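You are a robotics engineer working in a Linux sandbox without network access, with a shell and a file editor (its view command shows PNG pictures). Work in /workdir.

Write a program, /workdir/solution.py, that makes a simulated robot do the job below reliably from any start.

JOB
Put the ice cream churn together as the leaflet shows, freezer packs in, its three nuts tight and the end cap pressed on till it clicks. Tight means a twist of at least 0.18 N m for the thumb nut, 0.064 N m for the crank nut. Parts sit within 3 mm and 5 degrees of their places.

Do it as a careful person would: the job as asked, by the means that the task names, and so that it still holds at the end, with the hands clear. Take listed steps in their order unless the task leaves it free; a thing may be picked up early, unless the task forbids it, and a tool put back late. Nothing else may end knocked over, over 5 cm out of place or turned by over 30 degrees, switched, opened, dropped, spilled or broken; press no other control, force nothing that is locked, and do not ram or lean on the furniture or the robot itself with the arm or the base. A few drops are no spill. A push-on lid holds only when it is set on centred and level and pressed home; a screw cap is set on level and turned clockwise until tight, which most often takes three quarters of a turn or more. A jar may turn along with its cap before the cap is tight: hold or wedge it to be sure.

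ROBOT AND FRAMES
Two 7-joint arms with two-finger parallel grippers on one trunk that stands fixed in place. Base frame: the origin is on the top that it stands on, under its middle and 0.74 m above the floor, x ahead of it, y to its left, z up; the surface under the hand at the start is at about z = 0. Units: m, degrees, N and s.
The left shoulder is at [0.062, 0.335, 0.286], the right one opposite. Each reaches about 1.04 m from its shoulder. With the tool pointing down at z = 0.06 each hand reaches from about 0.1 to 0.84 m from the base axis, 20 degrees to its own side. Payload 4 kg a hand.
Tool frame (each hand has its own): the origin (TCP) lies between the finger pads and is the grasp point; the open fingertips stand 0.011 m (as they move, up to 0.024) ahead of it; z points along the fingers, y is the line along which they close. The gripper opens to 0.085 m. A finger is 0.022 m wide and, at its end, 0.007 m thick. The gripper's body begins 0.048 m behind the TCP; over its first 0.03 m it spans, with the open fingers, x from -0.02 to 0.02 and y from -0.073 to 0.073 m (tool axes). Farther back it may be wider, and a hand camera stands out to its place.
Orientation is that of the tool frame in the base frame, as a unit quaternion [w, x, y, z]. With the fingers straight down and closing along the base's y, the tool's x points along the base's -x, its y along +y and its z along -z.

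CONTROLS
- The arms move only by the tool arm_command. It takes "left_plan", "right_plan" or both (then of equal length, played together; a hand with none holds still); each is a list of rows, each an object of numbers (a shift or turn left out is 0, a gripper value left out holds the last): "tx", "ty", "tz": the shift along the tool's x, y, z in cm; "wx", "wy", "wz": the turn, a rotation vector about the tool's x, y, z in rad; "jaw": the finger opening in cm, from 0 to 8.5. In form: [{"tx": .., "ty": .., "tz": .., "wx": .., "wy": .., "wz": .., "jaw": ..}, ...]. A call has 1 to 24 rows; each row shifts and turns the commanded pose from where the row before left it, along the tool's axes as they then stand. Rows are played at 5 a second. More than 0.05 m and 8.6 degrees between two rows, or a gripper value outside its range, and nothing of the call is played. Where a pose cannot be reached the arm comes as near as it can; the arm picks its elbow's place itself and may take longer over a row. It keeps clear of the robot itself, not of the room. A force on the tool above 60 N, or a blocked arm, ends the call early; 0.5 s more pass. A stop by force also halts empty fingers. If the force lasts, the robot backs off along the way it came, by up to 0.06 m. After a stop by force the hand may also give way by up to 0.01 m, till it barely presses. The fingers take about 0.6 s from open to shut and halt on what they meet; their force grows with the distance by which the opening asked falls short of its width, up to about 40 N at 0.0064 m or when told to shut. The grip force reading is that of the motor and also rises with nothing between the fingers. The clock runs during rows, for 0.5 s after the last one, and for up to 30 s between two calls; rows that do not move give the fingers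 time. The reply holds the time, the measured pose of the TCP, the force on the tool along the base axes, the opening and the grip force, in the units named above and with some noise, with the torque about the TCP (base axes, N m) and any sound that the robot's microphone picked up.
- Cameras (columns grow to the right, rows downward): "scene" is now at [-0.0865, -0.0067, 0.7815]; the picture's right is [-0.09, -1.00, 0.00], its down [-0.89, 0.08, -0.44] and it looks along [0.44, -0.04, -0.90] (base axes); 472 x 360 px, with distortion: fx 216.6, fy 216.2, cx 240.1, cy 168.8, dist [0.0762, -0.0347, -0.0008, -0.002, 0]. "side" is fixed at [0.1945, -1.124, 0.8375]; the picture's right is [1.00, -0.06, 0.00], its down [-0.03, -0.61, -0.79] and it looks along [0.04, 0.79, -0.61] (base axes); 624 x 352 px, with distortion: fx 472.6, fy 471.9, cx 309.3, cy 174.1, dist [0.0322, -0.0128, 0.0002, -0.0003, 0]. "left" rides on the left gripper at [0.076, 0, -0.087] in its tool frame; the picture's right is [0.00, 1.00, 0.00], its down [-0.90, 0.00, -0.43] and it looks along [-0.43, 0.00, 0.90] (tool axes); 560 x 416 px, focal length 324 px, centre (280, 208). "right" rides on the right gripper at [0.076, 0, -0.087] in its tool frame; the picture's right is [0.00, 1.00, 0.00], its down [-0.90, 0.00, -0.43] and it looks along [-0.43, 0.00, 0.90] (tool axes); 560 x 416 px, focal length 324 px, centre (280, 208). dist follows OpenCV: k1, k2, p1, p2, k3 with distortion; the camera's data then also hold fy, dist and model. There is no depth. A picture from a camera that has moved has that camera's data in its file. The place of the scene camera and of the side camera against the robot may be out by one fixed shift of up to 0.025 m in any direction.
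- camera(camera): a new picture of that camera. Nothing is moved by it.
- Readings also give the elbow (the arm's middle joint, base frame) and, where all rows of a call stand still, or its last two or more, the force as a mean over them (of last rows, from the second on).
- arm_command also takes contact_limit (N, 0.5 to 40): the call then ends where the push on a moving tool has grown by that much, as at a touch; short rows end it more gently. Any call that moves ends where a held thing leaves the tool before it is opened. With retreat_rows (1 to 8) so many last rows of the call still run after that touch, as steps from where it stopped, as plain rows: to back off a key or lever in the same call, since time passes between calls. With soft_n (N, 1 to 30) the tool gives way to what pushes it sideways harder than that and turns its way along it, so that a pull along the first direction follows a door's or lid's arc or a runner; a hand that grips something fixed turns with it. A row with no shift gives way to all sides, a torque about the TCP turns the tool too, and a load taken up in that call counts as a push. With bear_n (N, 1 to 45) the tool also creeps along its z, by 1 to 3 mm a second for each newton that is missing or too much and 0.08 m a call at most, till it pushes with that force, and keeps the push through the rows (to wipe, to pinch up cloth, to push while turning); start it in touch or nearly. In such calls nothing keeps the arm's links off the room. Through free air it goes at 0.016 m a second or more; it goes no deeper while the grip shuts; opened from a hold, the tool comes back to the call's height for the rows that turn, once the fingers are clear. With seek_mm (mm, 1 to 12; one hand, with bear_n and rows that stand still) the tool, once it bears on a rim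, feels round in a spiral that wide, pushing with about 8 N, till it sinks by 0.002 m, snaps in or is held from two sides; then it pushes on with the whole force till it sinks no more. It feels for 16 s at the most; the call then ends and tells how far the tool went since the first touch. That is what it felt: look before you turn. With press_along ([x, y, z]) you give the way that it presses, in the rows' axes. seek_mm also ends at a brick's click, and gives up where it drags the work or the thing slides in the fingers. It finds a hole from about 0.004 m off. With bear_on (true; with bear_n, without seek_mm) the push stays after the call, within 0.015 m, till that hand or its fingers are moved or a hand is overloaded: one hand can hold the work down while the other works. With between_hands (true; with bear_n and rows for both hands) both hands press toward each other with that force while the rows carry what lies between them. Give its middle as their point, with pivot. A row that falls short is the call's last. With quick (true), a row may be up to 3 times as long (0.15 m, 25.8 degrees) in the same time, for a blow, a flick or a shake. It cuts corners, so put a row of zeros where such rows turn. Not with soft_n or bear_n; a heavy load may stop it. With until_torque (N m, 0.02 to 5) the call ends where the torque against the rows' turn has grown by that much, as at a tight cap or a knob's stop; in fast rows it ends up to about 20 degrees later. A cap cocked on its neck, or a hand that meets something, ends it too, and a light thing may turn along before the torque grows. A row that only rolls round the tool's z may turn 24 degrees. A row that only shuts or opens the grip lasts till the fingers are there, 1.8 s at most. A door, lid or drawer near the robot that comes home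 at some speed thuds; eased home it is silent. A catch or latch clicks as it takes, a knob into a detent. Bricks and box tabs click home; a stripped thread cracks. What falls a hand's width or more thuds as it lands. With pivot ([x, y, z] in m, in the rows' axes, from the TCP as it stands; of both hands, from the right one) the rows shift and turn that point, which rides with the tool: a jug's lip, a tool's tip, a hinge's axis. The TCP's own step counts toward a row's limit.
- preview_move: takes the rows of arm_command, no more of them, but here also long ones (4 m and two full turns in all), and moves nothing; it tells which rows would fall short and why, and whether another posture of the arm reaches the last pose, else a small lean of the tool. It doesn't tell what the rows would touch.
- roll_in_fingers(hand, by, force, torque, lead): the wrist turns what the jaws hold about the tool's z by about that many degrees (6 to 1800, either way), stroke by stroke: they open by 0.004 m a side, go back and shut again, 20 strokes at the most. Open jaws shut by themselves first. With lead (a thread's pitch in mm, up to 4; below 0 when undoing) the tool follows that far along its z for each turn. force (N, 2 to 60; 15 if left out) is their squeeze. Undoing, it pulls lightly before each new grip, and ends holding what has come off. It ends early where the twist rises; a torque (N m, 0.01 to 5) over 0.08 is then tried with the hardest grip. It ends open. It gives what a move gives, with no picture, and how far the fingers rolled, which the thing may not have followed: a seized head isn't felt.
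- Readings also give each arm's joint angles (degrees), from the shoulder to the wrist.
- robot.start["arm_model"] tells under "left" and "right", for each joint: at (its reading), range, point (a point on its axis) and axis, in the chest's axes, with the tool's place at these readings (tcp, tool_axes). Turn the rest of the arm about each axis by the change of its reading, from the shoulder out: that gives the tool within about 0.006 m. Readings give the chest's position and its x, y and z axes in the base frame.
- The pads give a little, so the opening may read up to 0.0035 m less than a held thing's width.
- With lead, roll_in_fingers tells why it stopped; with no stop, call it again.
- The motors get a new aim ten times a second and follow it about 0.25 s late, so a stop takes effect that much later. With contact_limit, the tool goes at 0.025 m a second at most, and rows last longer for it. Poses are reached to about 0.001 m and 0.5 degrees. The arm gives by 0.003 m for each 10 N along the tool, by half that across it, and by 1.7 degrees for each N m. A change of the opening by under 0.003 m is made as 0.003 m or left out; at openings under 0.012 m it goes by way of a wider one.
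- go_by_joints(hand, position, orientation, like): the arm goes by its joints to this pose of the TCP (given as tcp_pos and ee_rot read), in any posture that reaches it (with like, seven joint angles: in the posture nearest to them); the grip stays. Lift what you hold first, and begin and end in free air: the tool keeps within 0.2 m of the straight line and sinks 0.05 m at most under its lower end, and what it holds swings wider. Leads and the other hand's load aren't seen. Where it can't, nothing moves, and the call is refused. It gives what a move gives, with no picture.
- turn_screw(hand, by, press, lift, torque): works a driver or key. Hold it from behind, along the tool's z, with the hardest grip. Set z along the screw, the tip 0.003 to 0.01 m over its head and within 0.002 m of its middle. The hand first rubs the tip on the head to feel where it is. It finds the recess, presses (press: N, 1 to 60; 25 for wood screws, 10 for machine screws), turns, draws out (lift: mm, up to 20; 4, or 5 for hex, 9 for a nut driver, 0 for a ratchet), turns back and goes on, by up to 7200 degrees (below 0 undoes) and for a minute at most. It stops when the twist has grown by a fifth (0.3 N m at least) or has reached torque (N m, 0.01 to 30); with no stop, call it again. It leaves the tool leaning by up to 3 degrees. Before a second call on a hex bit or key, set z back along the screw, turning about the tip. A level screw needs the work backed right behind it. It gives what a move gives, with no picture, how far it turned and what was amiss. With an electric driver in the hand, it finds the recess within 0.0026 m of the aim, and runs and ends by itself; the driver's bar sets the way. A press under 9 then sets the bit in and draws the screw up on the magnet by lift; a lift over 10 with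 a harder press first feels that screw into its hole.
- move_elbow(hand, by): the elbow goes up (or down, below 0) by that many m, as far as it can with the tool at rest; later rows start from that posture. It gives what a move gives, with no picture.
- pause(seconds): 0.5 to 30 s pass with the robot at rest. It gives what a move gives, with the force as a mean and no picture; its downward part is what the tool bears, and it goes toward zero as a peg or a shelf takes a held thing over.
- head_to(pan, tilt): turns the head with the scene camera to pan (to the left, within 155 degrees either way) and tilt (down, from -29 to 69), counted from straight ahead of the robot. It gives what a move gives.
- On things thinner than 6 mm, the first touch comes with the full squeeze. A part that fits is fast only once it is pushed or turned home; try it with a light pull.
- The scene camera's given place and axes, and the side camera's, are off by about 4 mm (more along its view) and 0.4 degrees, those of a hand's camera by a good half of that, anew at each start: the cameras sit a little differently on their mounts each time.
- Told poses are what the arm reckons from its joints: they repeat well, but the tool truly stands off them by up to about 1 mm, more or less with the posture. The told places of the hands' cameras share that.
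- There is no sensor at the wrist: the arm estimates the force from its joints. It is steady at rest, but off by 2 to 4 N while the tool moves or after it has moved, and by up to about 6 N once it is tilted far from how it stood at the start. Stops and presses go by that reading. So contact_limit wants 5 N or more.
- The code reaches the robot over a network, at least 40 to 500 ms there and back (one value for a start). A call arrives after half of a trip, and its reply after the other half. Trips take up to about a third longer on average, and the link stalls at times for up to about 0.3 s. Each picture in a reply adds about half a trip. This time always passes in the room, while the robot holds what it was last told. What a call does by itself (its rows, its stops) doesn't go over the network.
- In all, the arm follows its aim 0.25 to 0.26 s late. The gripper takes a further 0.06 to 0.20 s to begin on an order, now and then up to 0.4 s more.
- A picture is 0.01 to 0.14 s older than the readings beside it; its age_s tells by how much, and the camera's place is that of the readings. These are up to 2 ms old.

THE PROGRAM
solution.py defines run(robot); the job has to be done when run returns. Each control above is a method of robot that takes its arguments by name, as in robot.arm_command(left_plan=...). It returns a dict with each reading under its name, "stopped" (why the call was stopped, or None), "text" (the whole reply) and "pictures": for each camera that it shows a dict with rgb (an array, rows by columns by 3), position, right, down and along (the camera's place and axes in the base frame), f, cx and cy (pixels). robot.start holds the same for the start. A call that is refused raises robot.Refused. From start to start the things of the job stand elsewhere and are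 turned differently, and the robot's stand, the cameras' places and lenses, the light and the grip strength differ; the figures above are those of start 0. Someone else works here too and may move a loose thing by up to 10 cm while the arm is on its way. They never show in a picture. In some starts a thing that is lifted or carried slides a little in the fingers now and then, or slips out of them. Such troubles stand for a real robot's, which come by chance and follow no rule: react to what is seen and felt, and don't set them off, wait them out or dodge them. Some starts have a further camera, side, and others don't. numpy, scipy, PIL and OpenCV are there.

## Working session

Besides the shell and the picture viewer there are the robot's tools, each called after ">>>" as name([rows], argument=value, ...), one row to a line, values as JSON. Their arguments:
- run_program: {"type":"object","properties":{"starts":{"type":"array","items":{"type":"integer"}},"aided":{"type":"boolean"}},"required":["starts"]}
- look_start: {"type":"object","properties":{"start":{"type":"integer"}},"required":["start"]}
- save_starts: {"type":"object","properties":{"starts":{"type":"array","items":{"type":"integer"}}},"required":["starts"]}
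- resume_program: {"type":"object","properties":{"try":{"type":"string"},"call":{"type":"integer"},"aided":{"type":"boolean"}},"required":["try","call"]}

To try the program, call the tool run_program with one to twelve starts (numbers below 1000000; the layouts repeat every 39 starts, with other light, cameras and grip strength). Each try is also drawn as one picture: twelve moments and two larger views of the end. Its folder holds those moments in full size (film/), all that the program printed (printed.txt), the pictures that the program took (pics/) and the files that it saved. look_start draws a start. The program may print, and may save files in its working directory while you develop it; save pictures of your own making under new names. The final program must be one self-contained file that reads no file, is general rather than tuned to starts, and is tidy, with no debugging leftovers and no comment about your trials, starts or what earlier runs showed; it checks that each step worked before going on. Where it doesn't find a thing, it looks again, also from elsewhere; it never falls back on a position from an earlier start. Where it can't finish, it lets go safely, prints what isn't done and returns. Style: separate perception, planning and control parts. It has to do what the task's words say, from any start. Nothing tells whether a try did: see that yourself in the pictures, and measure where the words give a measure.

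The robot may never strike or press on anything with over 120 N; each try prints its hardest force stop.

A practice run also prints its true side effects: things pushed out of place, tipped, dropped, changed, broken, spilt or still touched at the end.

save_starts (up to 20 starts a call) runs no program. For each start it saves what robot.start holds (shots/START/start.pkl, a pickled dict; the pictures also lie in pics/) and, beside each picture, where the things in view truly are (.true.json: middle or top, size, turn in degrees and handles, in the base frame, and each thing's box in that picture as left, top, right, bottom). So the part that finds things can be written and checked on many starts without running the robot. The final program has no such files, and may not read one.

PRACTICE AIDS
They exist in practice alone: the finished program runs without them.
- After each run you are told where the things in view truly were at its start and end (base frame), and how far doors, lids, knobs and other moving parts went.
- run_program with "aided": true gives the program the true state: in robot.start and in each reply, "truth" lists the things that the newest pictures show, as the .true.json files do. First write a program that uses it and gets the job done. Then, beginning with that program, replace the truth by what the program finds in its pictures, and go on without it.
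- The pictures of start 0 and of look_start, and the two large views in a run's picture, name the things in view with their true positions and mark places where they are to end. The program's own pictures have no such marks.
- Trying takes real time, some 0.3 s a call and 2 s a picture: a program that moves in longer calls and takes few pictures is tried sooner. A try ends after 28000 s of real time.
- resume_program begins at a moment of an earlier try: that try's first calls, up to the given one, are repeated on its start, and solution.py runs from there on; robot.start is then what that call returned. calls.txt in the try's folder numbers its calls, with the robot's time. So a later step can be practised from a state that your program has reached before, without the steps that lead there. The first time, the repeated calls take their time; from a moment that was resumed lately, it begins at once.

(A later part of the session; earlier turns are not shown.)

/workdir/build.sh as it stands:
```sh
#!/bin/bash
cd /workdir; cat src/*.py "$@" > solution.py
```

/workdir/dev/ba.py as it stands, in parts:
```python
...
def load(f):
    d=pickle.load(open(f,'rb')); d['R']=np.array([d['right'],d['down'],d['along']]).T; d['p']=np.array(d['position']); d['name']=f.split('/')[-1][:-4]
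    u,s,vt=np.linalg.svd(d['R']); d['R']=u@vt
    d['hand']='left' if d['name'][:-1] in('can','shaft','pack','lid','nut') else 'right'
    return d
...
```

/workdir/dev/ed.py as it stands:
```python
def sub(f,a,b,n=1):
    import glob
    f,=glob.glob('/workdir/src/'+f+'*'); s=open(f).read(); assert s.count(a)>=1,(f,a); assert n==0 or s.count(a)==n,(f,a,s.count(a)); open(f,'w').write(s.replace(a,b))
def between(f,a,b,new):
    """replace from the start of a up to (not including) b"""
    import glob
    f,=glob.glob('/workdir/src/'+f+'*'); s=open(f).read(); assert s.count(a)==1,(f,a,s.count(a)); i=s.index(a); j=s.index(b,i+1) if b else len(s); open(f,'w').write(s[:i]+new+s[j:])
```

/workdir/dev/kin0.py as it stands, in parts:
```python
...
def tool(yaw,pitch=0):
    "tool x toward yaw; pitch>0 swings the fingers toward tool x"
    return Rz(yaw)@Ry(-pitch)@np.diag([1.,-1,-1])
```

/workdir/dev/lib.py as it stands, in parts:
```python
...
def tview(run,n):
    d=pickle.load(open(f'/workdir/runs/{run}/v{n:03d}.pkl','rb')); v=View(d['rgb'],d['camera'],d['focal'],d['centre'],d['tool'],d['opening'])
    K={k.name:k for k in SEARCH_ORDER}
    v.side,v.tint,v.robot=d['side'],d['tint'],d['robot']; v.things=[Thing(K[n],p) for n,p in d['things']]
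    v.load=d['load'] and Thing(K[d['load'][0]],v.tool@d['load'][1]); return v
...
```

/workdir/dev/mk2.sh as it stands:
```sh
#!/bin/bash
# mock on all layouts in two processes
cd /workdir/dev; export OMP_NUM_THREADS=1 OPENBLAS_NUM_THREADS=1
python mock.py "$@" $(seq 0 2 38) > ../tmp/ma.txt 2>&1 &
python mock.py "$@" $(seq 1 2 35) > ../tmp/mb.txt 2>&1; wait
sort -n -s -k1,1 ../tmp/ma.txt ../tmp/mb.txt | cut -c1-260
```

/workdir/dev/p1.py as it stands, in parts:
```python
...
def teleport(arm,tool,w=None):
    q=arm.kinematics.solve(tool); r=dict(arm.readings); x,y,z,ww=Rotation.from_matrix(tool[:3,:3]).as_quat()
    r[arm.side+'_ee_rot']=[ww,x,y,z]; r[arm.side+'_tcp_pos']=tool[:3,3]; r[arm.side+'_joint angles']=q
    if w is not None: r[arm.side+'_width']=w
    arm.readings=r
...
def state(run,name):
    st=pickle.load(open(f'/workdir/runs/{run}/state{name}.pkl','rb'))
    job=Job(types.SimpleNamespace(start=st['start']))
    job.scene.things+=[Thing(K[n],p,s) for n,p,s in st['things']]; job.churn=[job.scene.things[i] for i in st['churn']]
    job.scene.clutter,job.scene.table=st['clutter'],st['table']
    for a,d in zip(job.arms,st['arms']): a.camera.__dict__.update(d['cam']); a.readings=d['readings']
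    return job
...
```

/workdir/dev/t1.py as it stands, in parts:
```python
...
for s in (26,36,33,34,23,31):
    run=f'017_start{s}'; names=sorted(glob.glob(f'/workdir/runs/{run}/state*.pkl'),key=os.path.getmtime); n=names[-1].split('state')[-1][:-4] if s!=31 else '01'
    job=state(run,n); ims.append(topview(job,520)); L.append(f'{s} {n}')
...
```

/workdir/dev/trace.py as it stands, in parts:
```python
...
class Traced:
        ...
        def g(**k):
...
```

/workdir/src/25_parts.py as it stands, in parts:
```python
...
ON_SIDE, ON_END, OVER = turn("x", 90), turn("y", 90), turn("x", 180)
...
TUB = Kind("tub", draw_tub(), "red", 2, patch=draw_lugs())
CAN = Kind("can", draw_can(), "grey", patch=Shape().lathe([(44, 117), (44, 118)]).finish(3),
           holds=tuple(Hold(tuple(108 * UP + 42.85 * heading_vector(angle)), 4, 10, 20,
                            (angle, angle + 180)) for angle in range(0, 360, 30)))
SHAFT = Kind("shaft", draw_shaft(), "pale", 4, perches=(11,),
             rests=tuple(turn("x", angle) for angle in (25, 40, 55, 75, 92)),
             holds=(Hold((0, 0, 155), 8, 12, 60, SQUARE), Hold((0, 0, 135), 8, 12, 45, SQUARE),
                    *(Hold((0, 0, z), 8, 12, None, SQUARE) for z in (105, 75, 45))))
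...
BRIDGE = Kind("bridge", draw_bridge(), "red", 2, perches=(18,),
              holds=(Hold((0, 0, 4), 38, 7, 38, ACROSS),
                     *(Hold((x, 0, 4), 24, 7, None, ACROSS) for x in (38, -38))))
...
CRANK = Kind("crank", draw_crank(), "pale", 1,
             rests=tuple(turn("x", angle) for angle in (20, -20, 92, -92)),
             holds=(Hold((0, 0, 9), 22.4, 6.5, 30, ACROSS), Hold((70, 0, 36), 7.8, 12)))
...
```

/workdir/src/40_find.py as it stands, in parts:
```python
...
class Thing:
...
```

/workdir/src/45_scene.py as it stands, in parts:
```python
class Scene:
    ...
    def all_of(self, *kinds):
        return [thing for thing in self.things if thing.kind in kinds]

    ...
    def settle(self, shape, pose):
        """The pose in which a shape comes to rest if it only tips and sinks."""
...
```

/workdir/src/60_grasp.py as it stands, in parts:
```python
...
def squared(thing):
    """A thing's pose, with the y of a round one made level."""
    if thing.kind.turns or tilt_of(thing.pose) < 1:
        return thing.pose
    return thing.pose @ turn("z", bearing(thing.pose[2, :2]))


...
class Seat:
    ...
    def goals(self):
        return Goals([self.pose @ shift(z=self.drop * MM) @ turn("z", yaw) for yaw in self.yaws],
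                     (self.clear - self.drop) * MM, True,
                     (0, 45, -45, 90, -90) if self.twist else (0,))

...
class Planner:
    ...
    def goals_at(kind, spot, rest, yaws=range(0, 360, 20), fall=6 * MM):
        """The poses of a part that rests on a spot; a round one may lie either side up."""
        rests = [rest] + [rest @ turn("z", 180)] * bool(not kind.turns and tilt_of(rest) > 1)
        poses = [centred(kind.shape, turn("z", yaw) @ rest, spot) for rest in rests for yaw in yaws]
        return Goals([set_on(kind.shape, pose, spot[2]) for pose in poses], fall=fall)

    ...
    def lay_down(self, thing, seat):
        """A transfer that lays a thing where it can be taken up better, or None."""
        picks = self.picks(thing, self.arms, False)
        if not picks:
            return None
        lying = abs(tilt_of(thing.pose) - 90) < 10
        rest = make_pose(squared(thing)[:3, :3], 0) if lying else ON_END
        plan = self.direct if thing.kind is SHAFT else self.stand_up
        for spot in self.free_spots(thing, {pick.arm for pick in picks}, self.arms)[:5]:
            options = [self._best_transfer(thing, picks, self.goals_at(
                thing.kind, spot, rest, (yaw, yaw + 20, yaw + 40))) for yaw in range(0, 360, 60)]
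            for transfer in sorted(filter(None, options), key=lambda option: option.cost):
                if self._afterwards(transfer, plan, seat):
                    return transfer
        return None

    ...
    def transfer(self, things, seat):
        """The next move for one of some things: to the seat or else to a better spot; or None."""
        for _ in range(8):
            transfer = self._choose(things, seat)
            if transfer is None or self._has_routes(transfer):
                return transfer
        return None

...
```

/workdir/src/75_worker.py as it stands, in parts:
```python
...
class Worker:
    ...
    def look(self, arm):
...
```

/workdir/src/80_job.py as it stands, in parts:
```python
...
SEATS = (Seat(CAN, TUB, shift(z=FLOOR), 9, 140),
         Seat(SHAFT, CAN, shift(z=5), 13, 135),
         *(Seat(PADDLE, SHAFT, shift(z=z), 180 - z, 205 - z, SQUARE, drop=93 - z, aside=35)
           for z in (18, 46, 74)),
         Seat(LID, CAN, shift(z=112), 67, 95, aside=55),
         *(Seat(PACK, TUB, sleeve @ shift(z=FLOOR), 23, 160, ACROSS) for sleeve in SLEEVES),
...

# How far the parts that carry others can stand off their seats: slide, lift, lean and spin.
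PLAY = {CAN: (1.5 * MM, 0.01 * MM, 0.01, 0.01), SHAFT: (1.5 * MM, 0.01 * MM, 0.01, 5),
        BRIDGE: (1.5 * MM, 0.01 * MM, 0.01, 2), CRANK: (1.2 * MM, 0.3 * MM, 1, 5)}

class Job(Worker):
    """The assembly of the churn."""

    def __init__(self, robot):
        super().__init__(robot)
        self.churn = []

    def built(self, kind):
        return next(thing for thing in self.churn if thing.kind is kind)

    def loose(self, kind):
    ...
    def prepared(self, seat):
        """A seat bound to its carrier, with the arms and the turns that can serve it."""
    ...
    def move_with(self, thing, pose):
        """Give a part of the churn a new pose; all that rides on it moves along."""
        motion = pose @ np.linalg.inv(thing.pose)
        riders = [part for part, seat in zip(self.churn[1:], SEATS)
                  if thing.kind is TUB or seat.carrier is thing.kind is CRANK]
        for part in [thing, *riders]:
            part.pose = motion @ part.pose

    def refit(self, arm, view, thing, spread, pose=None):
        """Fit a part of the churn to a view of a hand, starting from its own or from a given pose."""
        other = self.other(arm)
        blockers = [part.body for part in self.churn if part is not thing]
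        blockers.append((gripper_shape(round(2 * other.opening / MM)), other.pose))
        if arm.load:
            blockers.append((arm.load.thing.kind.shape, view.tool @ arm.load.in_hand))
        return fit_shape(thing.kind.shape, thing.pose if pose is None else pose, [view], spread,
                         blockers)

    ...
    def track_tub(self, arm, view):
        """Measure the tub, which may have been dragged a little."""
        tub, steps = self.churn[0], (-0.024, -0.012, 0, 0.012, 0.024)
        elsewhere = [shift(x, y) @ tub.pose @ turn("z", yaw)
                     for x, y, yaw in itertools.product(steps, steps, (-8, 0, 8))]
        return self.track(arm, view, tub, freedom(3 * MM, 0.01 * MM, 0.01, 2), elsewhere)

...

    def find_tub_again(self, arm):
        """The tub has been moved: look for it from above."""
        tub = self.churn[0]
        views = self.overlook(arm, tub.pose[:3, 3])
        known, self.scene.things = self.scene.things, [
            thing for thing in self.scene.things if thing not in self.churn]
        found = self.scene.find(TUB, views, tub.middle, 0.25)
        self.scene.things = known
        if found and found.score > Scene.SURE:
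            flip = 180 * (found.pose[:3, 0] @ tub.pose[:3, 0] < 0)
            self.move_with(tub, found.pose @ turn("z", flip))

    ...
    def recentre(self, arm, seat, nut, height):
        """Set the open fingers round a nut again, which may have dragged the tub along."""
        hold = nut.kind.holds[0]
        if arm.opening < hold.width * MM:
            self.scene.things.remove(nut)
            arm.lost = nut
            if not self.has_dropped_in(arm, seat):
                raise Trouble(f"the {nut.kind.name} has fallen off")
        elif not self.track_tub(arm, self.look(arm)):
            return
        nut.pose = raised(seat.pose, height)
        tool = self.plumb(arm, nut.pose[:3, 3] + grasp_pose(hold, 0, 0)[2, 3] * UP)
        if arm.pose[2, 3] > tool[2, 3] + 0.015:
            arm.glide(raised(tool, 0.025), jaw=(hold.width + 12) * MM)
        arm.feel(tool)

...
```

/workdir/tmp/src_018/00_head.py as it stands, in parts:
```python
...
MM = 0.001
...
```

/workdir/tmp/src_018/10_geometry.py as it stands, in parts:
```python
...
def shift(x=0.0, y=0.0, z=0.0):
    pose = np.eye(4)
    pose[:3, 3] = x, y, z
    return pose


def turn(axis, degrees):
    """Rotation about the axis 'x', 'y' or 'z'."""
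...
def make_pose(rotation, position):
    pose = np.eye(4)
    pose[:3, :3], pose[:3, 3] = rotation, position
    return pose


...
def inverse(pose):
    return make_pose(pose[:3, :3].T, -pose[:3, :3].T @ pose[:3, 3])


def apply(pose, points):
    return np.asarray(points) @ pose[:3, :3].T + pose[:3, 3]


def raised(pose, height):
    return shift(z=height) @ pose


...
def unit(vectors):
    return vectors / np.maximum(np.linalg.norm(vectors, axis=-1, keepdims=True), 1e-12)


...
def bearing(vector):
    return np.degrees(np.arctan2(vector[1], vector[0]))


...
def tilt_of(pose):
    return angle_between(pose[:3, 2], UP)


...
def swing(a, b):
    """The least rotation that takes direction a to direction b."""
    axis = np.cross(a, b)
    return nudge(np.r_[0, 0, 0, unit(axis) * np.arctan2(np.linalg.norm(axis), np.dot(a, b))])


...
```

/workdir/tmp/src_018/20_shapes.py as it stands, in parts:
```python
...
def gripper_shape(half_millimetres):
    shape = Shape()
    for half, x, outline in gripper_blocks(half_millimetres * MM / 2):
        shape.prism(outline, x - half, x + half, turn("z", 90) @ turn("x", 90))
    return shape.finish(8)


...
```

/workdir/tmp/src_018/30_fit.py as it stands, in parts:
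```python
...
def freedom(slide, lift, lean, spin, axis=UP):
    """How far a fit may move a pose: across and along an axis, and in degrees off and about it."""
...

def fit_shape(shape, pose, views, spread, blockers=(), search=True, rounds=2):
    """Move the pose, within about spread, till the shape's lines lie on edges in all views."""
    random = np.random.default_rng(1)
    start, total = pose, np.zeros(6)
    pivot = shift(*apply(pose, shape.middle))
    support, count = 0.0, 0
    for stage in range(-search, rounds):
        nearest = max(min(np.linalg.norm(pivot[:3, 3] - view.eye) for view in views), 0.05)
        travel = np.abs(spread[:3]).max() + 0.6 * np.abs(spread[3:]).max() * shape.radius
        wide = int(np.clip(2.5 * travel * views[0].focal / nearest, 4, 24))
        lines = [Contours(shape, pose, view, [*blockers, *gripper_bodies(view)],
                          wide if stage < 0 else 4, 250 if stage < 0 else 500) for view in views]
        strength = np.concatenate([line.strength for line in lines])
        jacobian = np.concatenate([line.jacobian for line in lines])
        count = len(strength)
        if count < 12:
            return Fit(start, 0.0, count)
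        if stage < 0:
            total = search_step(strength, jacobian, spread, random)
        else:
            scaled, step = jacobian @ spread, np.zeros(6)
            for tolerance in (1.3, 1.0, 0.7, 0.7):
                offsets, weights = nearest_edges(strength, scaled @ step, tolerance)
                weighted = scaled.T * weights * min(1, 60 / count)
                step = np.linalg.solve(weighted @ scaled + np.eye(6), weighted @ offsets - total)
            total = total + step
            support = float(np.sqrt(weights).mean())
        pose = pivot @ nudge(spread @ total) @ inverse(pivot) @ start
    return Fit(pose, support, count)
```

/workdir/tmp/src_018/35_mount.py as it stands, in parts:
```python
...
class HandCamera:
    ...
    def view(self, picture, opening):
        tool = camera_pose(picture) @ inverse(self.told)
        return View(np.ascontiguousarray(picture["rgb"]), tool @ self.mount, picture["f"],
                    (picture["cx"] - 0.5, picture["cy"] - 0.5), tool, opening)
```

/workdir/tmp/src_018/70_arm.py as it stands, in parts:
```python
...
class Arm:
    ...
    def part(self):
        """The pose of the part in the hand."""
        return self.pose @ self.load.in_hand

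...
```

View /workdir/tmp/m.png

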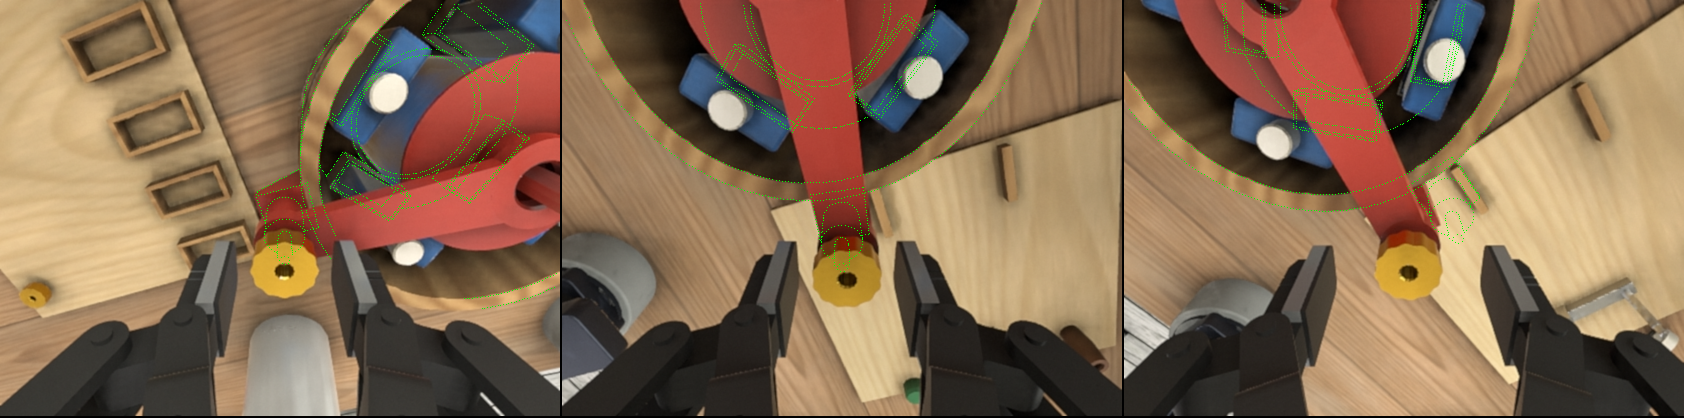

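```bash
cd /workdir; sed -n 95,215p src/10_geometry.py; cat src/20_shapes.py
```

```text
def yaw_of(pose):
    return bearing(levelled(pose)[:3, 0])


def blend(a, b, share):
    """The pose a share of the way from a to b."""
    rotation = step_of(inverse(a) @ b) * [0, 0, 0, share, share, share]
    return make_pose((a @ nudge(rotation))[:3, :3], a[:3, 3] + share * (b[:3, 3] - a[:3, 3]))


def thinned(points, cell):
    """One of the points from each cube of a size."""
    return points[np.unique(np.floor(points / cell), axis=0, return_index=True)[1]]


class Shape:
    """A rigid body drawn in millimetres, as sharp edges, smooth walls and opaque triangles."""

    def __init__(self):
        self.edges, self.walls, self.triangles, self.hulls = [], [], [], []

    def _loft(self, rings, at, sharp_rings, sharp_sides):
        """Join closed polygons of equal corner count; returns their corners in metres."""
        rings = [apply(at, ring) * MM for ring in rings]
        for ring, sharp in zip(rings, sharp_rings):
            if sharp:
                self.edges += zip(ring, np.roll(ring, -1, axis=0))
        for a, b in zip(rings, rings[1:]):
            a_next, b_next = np.roll(a, -1, axis=0), np.roll(b, -1, axis=0)
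            self.triangles += [*zip(a, a_next, b_next), *zip(a, b_next, b)]
            if sharp_sides and abs((a[0] - b[0]) @ at[:3, 2]) > 0.1 * MM:
                self.edges += zip(a, b)
        return rings

    def lathe(self, profile, at=np.eye(4), sides=32, smooth=()):
        """Body of revolution; the profile (radius, height) runs outward, up and inward again."""
        angles = np.linspace(0, 2 * np.pi, sides, endpoint=False)
        rings = [np.c_[r * np.cos(angles), r * np.sin(angles), np.full(sides, z)]
                 for r, z in profile]
        sharp = [r > 0 and i not in smooth for i, (r, _) in enumerate(profile)]
        rings = self._loft(rings, at, sharp, False)
        for (r0, z0), (r1, z1), a, b in zip(profile, profile[1:], rings, rings[1:]):
            if z1 > z0:
                self.walls.append((a.mean(0), b.mean(0), r0 * MM, r1 * MM))
                self.hulls.append(np.r_[a[::2], b[::2]])
        return self

    def tube(self, outer, inner, z0, z1, at=np.eye(4)):
        """Box with the half sizes outer and a square-cornered hole with the half sizes inner."""
        corners = np.array([(1, 1), (-1, 1), (-1, -1), (1, -1)])
        levels = [(inner, z0), (outer, z0), (outer, z1), (inner, z1), (inner, z0)]
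        rings = [np.c_[corners * half, np.full(4, z)] for half, z in levels]
        hollow = max(inner) > 0
        rings = self._loft(rings[:4 + hollow], at, [hollow, True, True, hollow, False], False)
        self.edges += zip(rings[1], rings[2])
        self.hulls.append(np.r_[rings[1], rings[2]])
        return self

    def box(self, half, z0, z1, at=np.eye(4)):
        return self.tube(half, (0, 0), z0, z1, at)

    def prism(self, outline, z0, z1, at=np.eye(4), smooth=False):
        """Extruded polygon that runs anticlockwise and is star-shaped about its middle."""
        outline = np.asarray(outline, float)
        middle = np.tile(outline.mean(0), (len(outline), 1))
        levels = [(middle, z0), (outline, z0), (outline, z1), (middle, z1)]
        rings = [np.c_[ring, np.full(len(ring), z)] for ring, z in levels]
        rings = self._loft(rings, at, [False, True, True, False], not smooth)
        self.hulls.append(np.r_[rings[1], rings[2]])
        return self

    def finish(self, spacing=1.5):
        """Sample the edges and the surface; returns the shape, ready for use."""
        self.spacing = spacing * MM
        self.triangles = np.array(self.triangles).reshape(-1, 3, 3)
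        sides = self.triangles[:, 1:] - self.triangles[:, :1]
        area = np.linalg.norm(np.cross(sides[:, 0], sides[:, 1]), axis=1) / 2
        self.triangles, area = self.triangles[area > 1e-10], area[area > 1e-10]
        self.edge_points, self.edge_tangents = sample_segments(self.edges, self.spacing)
        self.corners = np.unique(self.triangles.reshape(-1, 3).round(6), axis=0)
        random = np.random.default_rng(0)
        count = int(area.sum() / (2 * self.spacing) ** 2)
        chosen = self.triangles[random.choice(len(area), count, p=area / area.sum())]
        inner = np.einsum("nk,nkj->nj", random.dirichlet((1, 1, 1), count), chosen)
        self.surface = np.r_[inner, self.edge_points[::2]]
        self.fine, self.coarse = thinned(self.surface, 2.5 * MM), thinned(self.surface, 10 * MM)
        self.centre = inner.mean(0) if count else np.zeros(3)
        self.low, self.high = self.corners.min(0), self.corners.max(0)
        self.middle = (self.low + self.high) / 2
        self.radius = np.linalg.norm(self.corners - self.middle, axis=1).max()
        return self

    def contours(self, eye):
        """Points and tangents of all lines that may show from the eye, hidden or not."""
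        outlines = []
        for a, b, r0, r1 in self.walls:
            length = np.linalg.norm(b - a)
            axis = (b - a) / length
            height = (eye - a) @ axis
            out = eye - a - height * axis
            cos = (r0 + height * (r1 - r0) / length) / max(np.linalg.norm(out), 1e-9)
            if abs(cos) < 1:
                out = unit(out)
                side = np.sqrt(1 - cos * cos) * np.cross(axis, out)
                outlines += [(a + r0 * v, b + r1 * v) for v in (cos * out + side, cos * out - side)]
        points, tangents = sample_segments(outlines, self.spacing)
        return np.r_[self.edge_points, points], np.r_[self.edge_tangents, tangents]


def sample_segments(segments, spacing):
    """Evenly spaced points along a list of segments, with their directions."""
    if not len(segments):
        return np.zeros((0, 3)), np.zeros((0, 3))
    segments = np.array(segments)
    spans = segments[:, 1] - segments[:, 0]
    lengths = np.maximum(np.linalg.norm(spans, axis=1), 1e-9)
    ends = np.cumsum(lengths)
    stations = np.arange(spacing / 2, ends[-1], spacing)
    index = np.searchsorted(ends, stations)
    back = (ends[index] - stations) / lengths[index]
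    return segments[index, 1] - back[:, None] * spans[index], unit(spans[index])


def fingertip(opening):
    """How far the fingertips stand ahead of the TCP."""
    return np.sqrt(0.0571 ** 2 - (opening / 2 - 0.0056) ** 2) - 0.0328


def gripper_blocks(opening):
    """Convex pieces of a hand: (half width along x, middle in x, outline in y and z), in mm."""
    a, tip = opening / 2 / MM, fingertip(opening) / MM
    finger = [(11, 0, [(a, tip - 38), (a + 7.5, tip - 38), (a + 7.5, tip), (a, tip)]),
              (8, 0, [(a + 7, tip - 38), (a + 14, tip - 38), (a + 13, tip - 7), (a + 7, tip - 5)]),
              (20, 0, [(5, -84), (19, -84), (a + 15, tip - 46), (a + 12, tip - 36),
                       (a + 1, tip - 40)]),
              (14, 0, [(a + 8, tip - 48), (48, -80), (66 + a / 7, -72 - a / 3),
                       (a + 31, tip - 40), (a + 14, tip - 34)])]
    mirrored = [(half, x, [(-y, z) for y, z in outline[::-1]]) for half, x, outline in finger]
    body = [(20, 0, [(-45, -90), (45, -90), (42, -72), (20, -48), (-20, -48), (-42, -72)])]
    return finger + mirrored + body


@lru_cache(maxsize=None)
def gripper_shape(half_millimetres):
    shape = Shape()
    for half, x, outline in gripper_blocks(half_millimetres * MM / 2):
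        shape.prism(outline, x - half, x + half, turn("z", 90) @ turn("x", 90))
    return shape.finish(8)


def gripper_bodies(view):
    if view.tool is None:
        return []
    return [(gripper_shape(round(2 * view.opening / MM)), view.tool)]


def rod(a, b, radius, rings=2):
    """Rings of points round a thick line."""
    ring = np.array([heading_vector(angle) for angle in range(0, 360, 30)]) * radius
    ring = ring @ swing(UP, unit(b - a))[:3, :3].T
    return np.concatenate([middle + ring for middle in np.linspace(a, b, rings)])


def block(xs, ys, zs):
    return np.array(list(itertools.product(xs, ys, zs))) * MM


def hand_hulls(opening):
    """Convex pieces of a hand with its camera and wrist, in the tool frame."""
    housings = [block((30, 100), (-25, 25), (-125, -76)), block((-62, 0), (-25, 25), (-130, -82)),
                block((0, 88), (-50, 50), (-190, -140)),
                rod(-0.078 * UP, -0.2 * UP, 0.042), rod(-0.15 * UP, -0.36 * UP, 0.052)]
    return gripper_shape(round(2 * opening / MM)).hulls + housings


MAST = [rod(np.zeros(3), 0.1 * UP, 0.055, 8), block((-110, 0, 85), (-35, 0, 35), (70, 100, 135)),
        rod(np.array([-0.02, 0, 0.1]), np.array([-0.1, 0, 0.85]), 0.05, 40)]
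LINK_RADIUS = 0.053
```

```bash
cd /workdir/dev; export OMP_NUM_THREADS=1 OPENBLAS_NUM_THREADS=1; python - <<'E'
from ed import *
sub('10','''def sample_segments(''','''class Group:
    """Bodies, given as (shape, pose), that are looked for as one in the frame of the first."""

    def __init__(self, bodies):
        first, origin = bodies[0]
        self.middle, self.radius, self.spacing = first.middle, first.radius, first.spacing
        self.members = [(shape, inverse(origin) @ pose) for shape, pose in bodies]
        self.triangles = np.concatenate([apply(pose, shape.triangles)
                                         for shape, pose in self.members])

    def contours(self, eye):
        lines = [(pose, *shape.contours(apply(inverse(pose), eye))) for shape, pose in self.members]
        return (np.concatenate([apply(pose, points) for pose, points, _ in lines]),
                np.concatenate([tangents @ pose[:3, :3].T for pose, _, tangents in lines]))


def sample_segments(''')
E
cat > tmp1.py <<'E'
from p1 import *
ims=[]
for run,st,n in [('018_start44','12',n) for n in (53,55,57)]+[('018_start44','13',n) for n in (61,62,63,64)]+[('018_start46','16',n) for n in (80,81,82)]:
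    try: job=state(run,st)
    except Exception as e: print(e); continue
    v=tview(run,n); arm=job.arms[v.side=='right']; tub=job.churn[0]; t0=time.time()
    G=Group([t.body for t in job.churn]); bl=[v.load.body] if v.load else []
    steps=(-0.024,-0.012,0,0.012,0.024); sp=freedom(3*MM,0.01*MM,0.01,2)
    fits=[fit_shape(G,shift(x,y)@tub.pose,[v],2*sp,bl) for x,y in itertools.product(steps,steps)]
    f0=fits[12]; fits.sort(key=lambda f:-f.support)
    print(n,bool(v.load),[(round(f.support,2),f.count,((f.pose-tub.pose)[:2,3]*1000).round(1).tolist(),round(bearing(f.pose[:3,0])-bearing(tub.pose[:3,0]),1).item()) for f in [f0]+fits[:3]],round(time.time()-t0))
E
python tmp1.py
```

```text
53 False [(0.52, 171, [0.1, -0.2], -0.1), (0.53, 170, [0.1, -0.2], -0.1), (0.52, 171, [0.1, -0.2], -0.1), (0.52, 170, [0.1, -0.2], -0.1)] 2
55 False [(0.51, 158, [0.3, -0.2], -0.0), (0.51, 158, [0.3, -0.2], -0.0), (0.51, 161, [0.4, -0.4], 0.1), (0.51, 155, [0.1, -0.1], -0.1)] 2
57 False [(0.54, 189, [-0.1, -0.3], -0.0), (0.54, 189, [-0.1, -0.3], -0.0), (0.53, 190, [-0.1, -0.4], 0.0), (0.53, 191, [-0.1, -0.2], 0.0)] 2
61 True [(0.6, 117, [-0.0, -0.4], -0.0), (0.61, 115, [0.1, -0.5], -0.1), (0.61, 115, [0.0, -0.4], -0.1), (0.61, 116, [-0.0, -0.3], -0.0)] 2
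62 True [(0.41, 67, [4.8, -10.8], -3.7), (0.59, 59, [6.0, -12.3], -5.4), (0.57, 59, [6.1, -12.4], -5.5), (0.55, 62, [6.0, -12.3], -5.4)] 1
63 False [(0.48, 196, [6.2, -12.0], -5.7), (0.53, 192, [6.0, -12.2], -6.0), (0.48, 194, [5.2, -12.8], -5.5), (0.48, 196, [6.2, -12.0], -5.7)] 2
64 False [(0.51, 192, [3.4, -14.6], -7.8), (0.58, 190, [3.2, -14.7], -8.6), (0.52, 194, [3.3, -14.6], -9.1), (0.51, 192, [3.4, -14.6], -7.8)] 2
80 False [(0.0, 0, [0.0, 0.0], 0.0), (0.0, 0, [-24.0, -24.0], 0.0), (0.0, 0, [-24.0, -12.0], 0.0), (0.0, 0, [-24.0, 0.0], 0.0)] 0
81 False [(0.0, 0, [0.0, 0.0], 0.0), (0.0, 0, [-24.0, -24.0], 0.0), (0.0, 0, [-24.0, -12.0], 0.0), (0.0, 0, [-24.0, 0.0], 0.0)] 0
82 True [(0.64, 307, [-1.1, -0.1], 0.2), (0.65, 308, [-1.1, -0.1], 0.2), (0.64, 307, [-1.1, -0.1], 0.2), (0.64, 306, [-1.2, -0.2], 0.3)] 2
```

```bash
cd /workdir/dev; export OMP_NUM_THREADS=1 OPENBLAS_NUM_THREADS=1; python - <<'E'
from ed import *
between('80','    def refit(self','    def find_tub_again','''    def foreground(self, arm, view):
        """What may hide the churn in a view of a hand: its load and the other hand."""
        other = self.other(arm)
        bodies = [(gripper_shape(round(2 * other.opening / MM)), other.pose)]
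        if arm.load:
            bodies.append((arm.load.thing.kind.shape, view.tool @ arm.load.in_hand))
        return bodies

    def refit(self, arm, view, thing, spread, pose=None):
        """Fit a part of the churn to a view of a hand, starting from its own or a given pose."""
        blockers = [part.body for part in self.churn if part is not thing]
        return fit_shape(thing.kind.shape, thing.pose if pose is None else pose, [view], spread,
                         blockers + self.foreground(arm, view))

    def track(self, arm, view, thing):
        """Measure a part of the churn; returns whether it was seen. The crank may have swung."""
        spread = freedom(*PLAY[thing.kind])
        fit = self.refit(arm, view, thing, spread)
        if thing.kind is CRANK and fit.support < 0.55:
            fit = clearest(self.refit(arm, view, thing, spread, thing.pose @ turn("z", yaw))
                           for yaw in range(0, 360, 10))
        seen = fit.support > 0.55 and fit.count > 25
        if seen:
            self.move_with(thing, fit.pose)
        return seen

    def track_whole(self, arm, view):
        """Measure the churn as one body that may have been dragged; returns whether it was seen."""
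        tub, whole = self.churn[0], Group([thing.body for thing in self.churn])
        fit = clearest(fit_shape(whole, shift(x, y) @ tub.pose, [view], 2 * freedom(*PLAY[TUB]),
                                 self.foreground(arm, view))
                       for x, y in itertools.product(np.linspace(-0.024, 0.024, 5), repeat=2))
        seen = fit.support > 0.45 and fit.count > 50
        if seen:
            self.move_with(tub, fit.pose)
        return seen

    def track_churn(self, arm, view):
        """Measure the tub and the parts that carry others; returns those that were seen."""
        tub, *carriers = [thing for thing in self.churn if thing.kind in PLAY]
        seen = [tub] * (self.track(arm, view, tub) or self.track_whole(arm, view))
        return seen + [thing for thing in carriers if self.track(arm, view, thing)]

''')
sub('80','self.track_tub(arm, self.look(arm))','self.track_whole(arm, self.look(arm))')
between('80','PLAY = {','\n\nclass Job','''PLAY = {TUB: (3 * MM, 0.01 * MM, 0.01, 2), CAN: (1.5 * MM, 0.01 * MM, 0.01, 0.01),
        SHAFT: (1.5 * MM, 0.01 * MM, 0.01, 5), BRIDGE: (1.5 * MM, 0.01 * MM, 0.01, 2),
        CRANK: (1.2 * MM, 0.3 * MM, 1, 5)}
''')
sub('80','# How far the parts that carry others can stand off their seats: slide','# How far the things that carry others can stand off their places: slide')
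sub('30','''def fit_shape(''','''def clearest(fits):
    """The best supported of some fits, leaving out those that show too little of their shape."""
    return max(fits, key=lambda fit: fit.support * (fit.count > 50))


def fit_shape(''')
E
cat > tmp1.py <<'E'
from p1 import *
import re,os
for run in sorted(glob.glob('/workdir/runs/018_start*'))[1::2]:
    run=run.split('/')[-1]; sts=sorted((pickle.load(open(f,'rb'))['call'],f.split('state')[1][:-4]) for f in glob.glob(f'/workdir/runs/{run}/state*.pkl')); out=[]
    for n in range(40,200):
        f=f'/workdir/runs/{run}/v{n:03d}.pkl'
        if not os.path.exists(f): break
        call=pickle.load(open(f,'rb'))['call']; st=[s for c,s in sts if c<call][-1]
        v=tview(run,n)
        if st[:2] not in('12','13','17') or v.load or v.opening>0.04 or v.tool[2,3]<0.17 or n%2: continue
        job=state(run,st); tub=job.churn[0]; job.move_with(tub,[t for t in v.things if t.kind is TUB][0].pose)
        arm=job.arms[v.side=='right']; teleport(job.other(arm),job.other(arm).parking)
        seat=replace(SEATS[int(st[:2])-1]); seat.parent=job.built(seat.carrier); p0=seat.pose; T0=tub.pose
        f=job.refit(arm,v,tub,freedom(*PLAY[TUB])); p1=f.pose@inverse(T0)@p0
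        G=Group([t.body for t in job.churn]); g=clearest(fit_shape(G,shift(x,y)@T0,[v],2*freedom(*PLAY[TUB])) for x,y in itertools.product(np.linspace(-0.024,0.024,5),repeat=2)); p2=g.pose@inverse(T0)@p0
        nut=job.refit(arm,v,Thing(seat.kind,p0),freedom(2*MM,3*MM,0.5,0.01),raised(p0,3*MM))
        print(run,st,n,f'{f.support:.2f} {g.support:.2f} {nut.support:.2f}',*[((p-p0)[:3,3]*1000).round(1) for p in(p1,p2,nut.pose,v.tool)])
E
python tmp1.py
```

```text
018_start40 12 52 0.64 0.57 0.74 [-0.2 -0.2 -0. ] [-0.2 -0.5 -0. ] [ 0.4 -0.9  2. ] [ 0.4 -1.  28.8]
018_start40 12 54 0.66 0.60 0.75 [-0.4 -0.1 -0. ] [-0.2 -0.5 -0. ] [ 0.1 -0.8 -0.5] [ 0.1 -0.6 26.7]
018_start40 12 56 0.68 0.60 0.75 [-0.3  0.3 -0. ] [-0.1  0.2 -0. ] [ 0.1 -0.3 -1. ] [-0.3  0.1 77.1]
018_start40 13 62 0.67 0.60 0.75 [ 0.1  0.1 -0. ] [-0.6  0.1  0. ] [-0.8  0.9  3.6] [ 0.7  0.  29.9]
018_start40 13 64 0.67 0.60 0.76 [-0.1 -0.1 -0. ] [-0.5 -0.   0. ] [-0.7  0.5  0.9] [-1.2  0.6 27.5]
018_start40 13 66 0.67 0.59 0.75 [ 0.1  0.  -0. ] [-0.2  0.1  0. ] [-0.2  0.6 -0.5] [ 0.3  0.  26.7]
018_start40 17 82 0.66 0.58 0.71 [ 0.3  1.  -0. ] [ 0.3  0.9 -0. ] [0.6 0.1 3.3] [ 2.1 -0.6 29.8]
018_start40 17 84 0.61 0.56 0.69 [ 0. -0. -0.] [-0.1 -0.2 -0. ] [-0.3 -0.1  0.6] [ 0.2 -0.7 26.1]
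018_start40 17 86 0.68 0.63 0.76 [-0.2  0.2 -0. ] [-0.1  0.2 -0. ] [0.1 0.1 1.1] [ 0.1  0.5 76.1]
018_start44 12 54 0.61 0.52 0.75 [ 0.1 -0.2  0. ] [-0.   0.1 -0. ] [-0.6  0.2  2.9] [-0.  -0.2 32.1]
018_start44 12 56 0.56 0.51 0.74 [ 0.4 -0.4 -0. ] [ 0.4 -0.3 -0. ] [-0.1  0.1 -0.1] [ 0.1 -0.2 29. ]
018_start44 12 58 0.69 0.57 0.71 [-0.   0.4 -0. ] [ 0.1  0.5 -0. ] [ 0.1  0.7 -0.2] [-0.1 -0.1 77.1]
018_start48 12 54 0.68 0.58 0.73 [-0.3 -0.8 -0. ] [-0.1 -0.4 -0. ] [-0.1 -1.5  3.6] [-0.3 -1.5 30.7]
018_start48 12 56 0.65 0.57 0.73 [-0.3  0.3 -0. ] [ 0.3  1.2 -0. ] [-0.   0.1  1. ] [-0.2  0.2 26.2]
018_start48 12 58 0.64 0.62 0.74 [ 0.  -0.4  0. ] [-0.  0. -0.] [ 0.  -0.8 -0.8] [ 0.  -0.6 25.9]
018_start48 13rrr 80 0.64 0.61 0.70 [-0.   0.2 -0. ] [ 0.1  0.3 -0. ] [ 0.3 -0.4  3.8] [-0. -0. 31.]
018_start48 13rrr 82 0.63 0.60 0.73 [-0.2  0.  -0. ] [-0.1  0.1 -0. ] [-0.  -0.4  1.2] [-0.2 -0.  29.2]
018_start48 13rrr 84 0.61 0.61 0.76 [ 0.3 -0.  -0. ] [ 0.1 -0.2 -0. ] [-0.3  0.  -0.2] [-0.3  0.1 25.5]
018_start48 17 108 0.64 0.58 0.73 [-0.1  0.2 -0. ] [-0.2 -0.1 -0. ] [ 1.3 -0.7  3.4] [-0.5 -0.5 29.5]
018_start48 17 110 0.69 0.56 0.75 [ 0.3 -0.1 -0. ] [ 0.1 -0.1 -0. ] [-0.1 -0.4  0.5] [-0.7 -0.4 28. ]
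018_start48 17 112 0.75 0.61 0.73 [-0.4 -0.2 -0. ] [-0.5 -0.1 -0. ] [-0.6  0.2  1.7] [-0.1 -0.2 76.1]
018_start55 12rr 64 0.66 0.60 0.77 [-1.1  3.6 -0. ] [-0.3  0.2  0. ] [-1.1 -0.3  2.4] [-0.3 -0.5 29.6]
018_start55 12rr 66 0.65 0.64 0.75 [-0.2 -2.6 -0. ] [-0.4 -2.8 -0. ] [-0.4 -2.7  0.2] [ 0.2 -3.4 26.2]
018_start55 12rr 68 0.71 0.66 0.78 [-0.1  0.1 -0. ] [-0.4 -0.3 -0. ] [-0.4 -0.2 -0.4] [ 0.5  0.2 76.8]
018_start55 13 76 0.75 0.68 0.79 [ 1.  -0.4 -0. ] [ 1.   0.4 -0. ] [ 1.5 -0.1  4.7] [ 0.5 -0.6 38. ]
018_start55 13 78 0.75 0.68 0.78 [ 0.3  0.3 -0. ] [ 0.1  1.  -0. ] [0.4 0.4 2.4] [-0.2  0.4 30.8]
018_start55 13 80 0.75 0.67 0.80 [-0.   1.5 -0. ] [-0.2  1.6  0. ] [-0.2  0.8  0.7] [-0.2  0.3 26.5]
018_start55 17 98 0.66 0.61 0.80 [-0.1  0.1 -0. ] [-0.3 -0.   0. ] [ 1.2 -0.8  4.1] [ 1.  -1.  30.5]
018_start55 17 100 0.67 0.62 0.81 [ 0.2  0.3 -0. ] [ 0.1  0.3 -0. ] [ 2.  -0.2  1.1] [ 1.  -0.  27.2]
018_start55 17 102 0.78 0.69 0.78 [0.1 0.5 0. ] [-0.   0.5 -0. ] [1.9 0.1 1.8] [ 1.3 -0.2 76.8]
018_start60 12 60 0.68 0.64 0.73 [ 0.2  0.2 -0. ] [0.1 0.1 0. ] [ 0.2 -0.4  3. ] [-0.  -0.3 27.5]
018_start60 12 62 0.69 0.65 0.73 [-0.1 -0.2  0. ] [-0.1 -0.3  0. ] [ 0.1 -0.9 -0.1] [-0.3 -0.7 27.1]
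018_start60 12 64 0.72 0.71 0.80 [0.1 0.5 0. ] [0.1 0.2 0. ] [ 0.1 -0.2  0.2] [-0.  -0.6 76.7]
018_start60 13 70 0.74 0.66 0.77 [-0.3 -0.2 -0. ] [-0.4  0.4  0. ] [-0.  -0.6  4.9] [-0.4 -0.  34.9]
018_start60 13 72 0.75 0.64 0.79 [ 0.2 -0.1 -0. ] [0.1 0.6 0. ] [ 0.4 -0.4  2.3] [ 0.2  0.1 31.5]
018_start60 13 74 0.62 0.54 0.78 [-0.2 -0.1  0. ] [-0.2  1.   0. ] [-0.2  0.5  0.4] [-0.1  0.9 26.1]
018_start60 17 92 0.69 0.58 0.78 [ 0.3  0.1 -0. ] [ 0.1  0.  -0. ] [ 0.6 -2.8  4.5] [ 0.2 -2.7 32.3]
018_start60 17 94 0.70 0.56 0.78 [-0.4  0.1 -0. ] [0.1 0.5 0. ] [ 1.1 -3.2  1.8] [-0.2 -3.1 29.9]
018_start60 17 96 0.78 0.60 0.79 [ 0.2  0.3 -0. ] [ 0.2  0.2 -0. ] [ 1.3 -1.4  1.3] [ 0.3 -0.6 76.6]
018_start68 12 56 0.65 0.58 0.75 [-0.2 -0.8 -0. ] [ 0.4 -0.7  0. ] [ 0.1 -0.9  4.3] [-0.1 -0.5 31.8]
018_start68 12 58 0.65 0.61 0.76 [ 0.1 -0.2 -0. ] [ 0.4 -0.1 -0. ] [ 0.1 -0.1  1.7] [ 0.2 -0.3 27.8]
018_start68 12 60 0.66 0.61 0.75 [ 0.4 -0.1 -0. ] [ 0.5  0.1 -0. ] [ 0.4 -0.   0.2] [ 0.4  0.  26.2]
018_start68 13 68 0.69 0.65 0.75 [-0.2  0.1 -0. ] [-0.1  0.   0. ] [ 0.2 -0.2  3.1] [-0.1 -0.1 32.2]
018_start68 13 70 0.70 0.65 0.75 [-0.4  0.2 -0. ] [-0.1  0.2 -0. ] [-0.   0.1  0.3] [-0.3  0.4 28.9]
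018_start68 13 72 0.69 0.66 0.78 [0.1 0.1 0. ] [-0.1 -0.3  0. ] [-0.1  0.1 -0.5] [ 0.2  0.4 76.6]
018_start68 17 100 0.68 0.59 0.77 [-0.1  0.  -0. ] [ 0.1 -0.1  0. ] [1.4 1.1 5.8] [ 1.7  0.7 31.7]
018_start68 17 102 0.69 0.56 0.78 [ 0.2  0.  -0. ] [ 0.  -0.2 -0. ] [-0.4  1.4  2.9] [-1.1  0.8 29.2]
018_start68 17 104 0.62 0.55 0.78 [-0.3 -0.1 -0. ] [-0.3 -0.3 -0. ] [0.6 0.6 1.4] [ 0.4  0.2 26.6]
```

```bash
cd /workdir/dev; export OMP_NUM_THREADS=1 OPENBLAS_NUM_THREADS=1; sed -n 1,94p ../src/10_geometry.py; python - <<'E'
from ed import *
sub('60','''        lying = abs(tilt_of(thing.pose) - 90) < 10
        rest = make_pose(squared(thing)[:3, :3], 0) if lying else ON_END
''','''        rest, axis = ON_END, thing.pose[:3, 2]
        if abs(axis[2]) < 0.98:
            rest = swing(axis, unit(axis * [1, 1, 0])) @ make_pose(squared(thing)[:3, :3], 0)
''')
sub('60','''        """The poses of a part that rests on a spot; a round one may lie either side up."""
        rests = [rest] + [rest @ turn("z", 180)] * bool(not kind.turns and tilt_of(rest) > 1)''','''        """The poses of a part that rests on a spot; a symmetric one may lie either side up."""
        rests = [rest] + [rest @ turn("z", 180)] * bool(kind.turns != 1 and tilt_of(rest) > 1)''')
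E
cat > tmp1.py <<'E'
from p1 import *
run='018_start39'; job=state(run,'02'); sc=job.scene; sc.things.remove(sc.all_of(SHAFT)[0])
P=np.array([[ 0.7493,0.5211,-0.4087,0.4255],[-0.6578,0.5145,-0.5501,0.0924],[-0.0764,0.681,0.7283,-0.0005],[0,0,0,1]]); u,s,vt=np.linalg.svd(P[:3,:3]); P[:3,:3]=u@vt
t=Thing(SHAFT,P); sc.things.append(t)
seat=job.prepared(SEATS[1])
for i in range(2):
  t0=time.time(); tr=job.planner.transfer([t],seat)
  print(tr and (tr.pick.arm.side,tr.pick.hold.point,tr.pick.pitch,tr.cost,tr.goals.final,tr.goal),time.time()-t0); t.pose=sc.settle(SHAFT.shape,tr.goal)
E
python tmp1.py
```

```text
# ======================================================================================
# Geometry: poses are 4 x 4 matrices
# ======================================================================================

def shift(x=0.0, y=0.0, z=0.0):
    pose = np.eye(4)
    pose[:3, 3] = x, y, z
    return pose


def turn(axis, degrees):
    """Rotation about the axis 'x', 'y' or 'z'."""
    i, j = {"x": (1, 2), "y": (2, 0), "z": (0, 1)}[axis]
    c, s = np.cos(np.radians(degrees)), np.sin(np.radians(degrees))
    pose = np.eye(4)
    pose[[i, i, j, j], [i, j, i, j]] = c, -s, s, c
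    return pose


def make_pose(rotation, position):
    pose = np.eye(4)
    pose[:3, :3], pose[:3, 3] = rotation, position
    return pose


def nudge(step):
    """Pose of a shift and a rotation vector (rad), given as six numbers."""
    return make_pose(cv2.Rodrigues(np.array(step[3:], float))[0], step[:3])


def step_of(pose):
    """The inverse of nudge."""
    return np.r_[pose[:3, 3], Rotation.from_matrix(pose[:3, :3]).as_rotvec()]


def inverse(pose):
    return make_pose(pose[:3, :3].T, -pose[:3, :3].T @ pose[:3, 3])


def apply(pose, points):
    return np.asarray(points) @ pose[:3, :3].T + pose[:3, 3]


def raised(pose, height):
    return shift(z=height) @ pose


def metres(pose):
    """A pose of a drawing, brought from millimetres to metres."""
    return make_pose(pose[:3, :3], pose[:3, 3] * MM)


def unit(vectors):
    return vectors / np.maximum(np.linalg.norm(vectors, axis=-1, keepdims=True), 1e-12)


def wrap(degrees, period=360.0):
    return (degrees + period / 2) % period - period / 2


def bearing(vector):
    return np.degrees(np.arctan2(vector[1], vector[0]))


def heading_vector(degrees):
    return turn("z", degrees)[:3, 0]


def angle_between(a, b):
    return np.degrees(np.arccos(np.clip(unit(a) @ unit(b), -1, 1)))


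def tilt_of(pose):
    return angle_between(pose[:3, 2], UP)


def gap(a, b):
    """Distance between the origins of two poses."""
    return np.linalg.norm(a[:3, 3] - b[:3, 3])


def swing(a, b):
    """The least rotation that takes direction a to direction b."""
    axis = np.cross(a, b)
    return nudge(np.r_[0, 0, 0, unit(axis) * np.arctan2(np.linalg.norm(axis), np.dot(a, b))])


def levelled(pose):
    """The pose turned about its origin so that its z points up."""
    return make_pose(swing(pose[:3, 2], UP)[:3, :3] @ pose[:3, :3], pose[:3, 3])


('right', (0, 0, 105), -60, np.float64(10.565551526666678), False, array([[ 0.7977,  0.0895, -0.5964,  0.6037],
       [-0.5926, -0.0665, -0.8027, -0.5078],
       [-0.1115,  0.9938, -0.    ,  0.0144],
       [ 0.    ,  0.    ,  0.    ,  1.    ]])) 8.338925123214722
('right', (0, 0, 155), -38, np.float64(9.40357856606156), True, array([[-0.8846,  0.4664, -0.    ,  0.2687],
       [-0.4664, -0.8846,  0.    , -0.0344],
       [ 0.    ,  0.    ,  1.    ,  0.017 ],
       [ 0.    ,  0.    ,  0.    ,  1.    ]])) 0.20585036277770996
```

```bash
cd /workdir/dev; (./mk2.sh > ../tmp/mk.txt 2>&1 &); sleep 570; cat ../tmp/ma.txt ../tmp/mb.txt | cut -c1-260
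```

```text
11 freezer pack ok [] [] [] relays 1 slow 25
```

```bash
cd /workdir/dev; for i in $(seq 57); do pgrep -f mock.py >/dev/null || break; sleep 10; done; cat ../tmp/ma.txt ../tmp/mb.txt | cut -c1-260
```

```text
11 freezer pack ok [] [] [] relays 1 slow 25
31 freezer pack ok [] [] [] relays 2 slow 18
```

```bash
cd /workdir/dev; for i in $(seq 57); do pgrep -f "python mock.py" >/dev/null || break; sleep 10; done; cat ../tmp/ma.txt ../tmp/mb.txt | cut -c1-260; cd ..; ./build.sh dev/trace.py; python -c "import ast;ast.parse(open('solution.py').read())"; cp -r src tmp/src_019
```

```text
11 freezer pack ok [] [] [] relays 1 slow 25
31 freezer pack ok [] [] [] relays 2 slow 18
fails 0 of 18 runs; cpu [60, 56, 55, 52, 60, 111, 64, 64, 53, 61, 60, 62, 68, 61, 75, 87, 48, 48]
```

```bash
cd /workdir/dev; for i in $(seq 57); do grep -q fails ../tmp/ma.txt && break; sleep 10; done; cat ../tmp/ma.txt | cut -c1-260
```

```text
fails 0 of 20 runs; cpu [62, 59, 87, 55, 61, 67, 51, 47, 45, 48, 49, 78, 51, 87, 93, 81, 90, 63, 78, 60]
```

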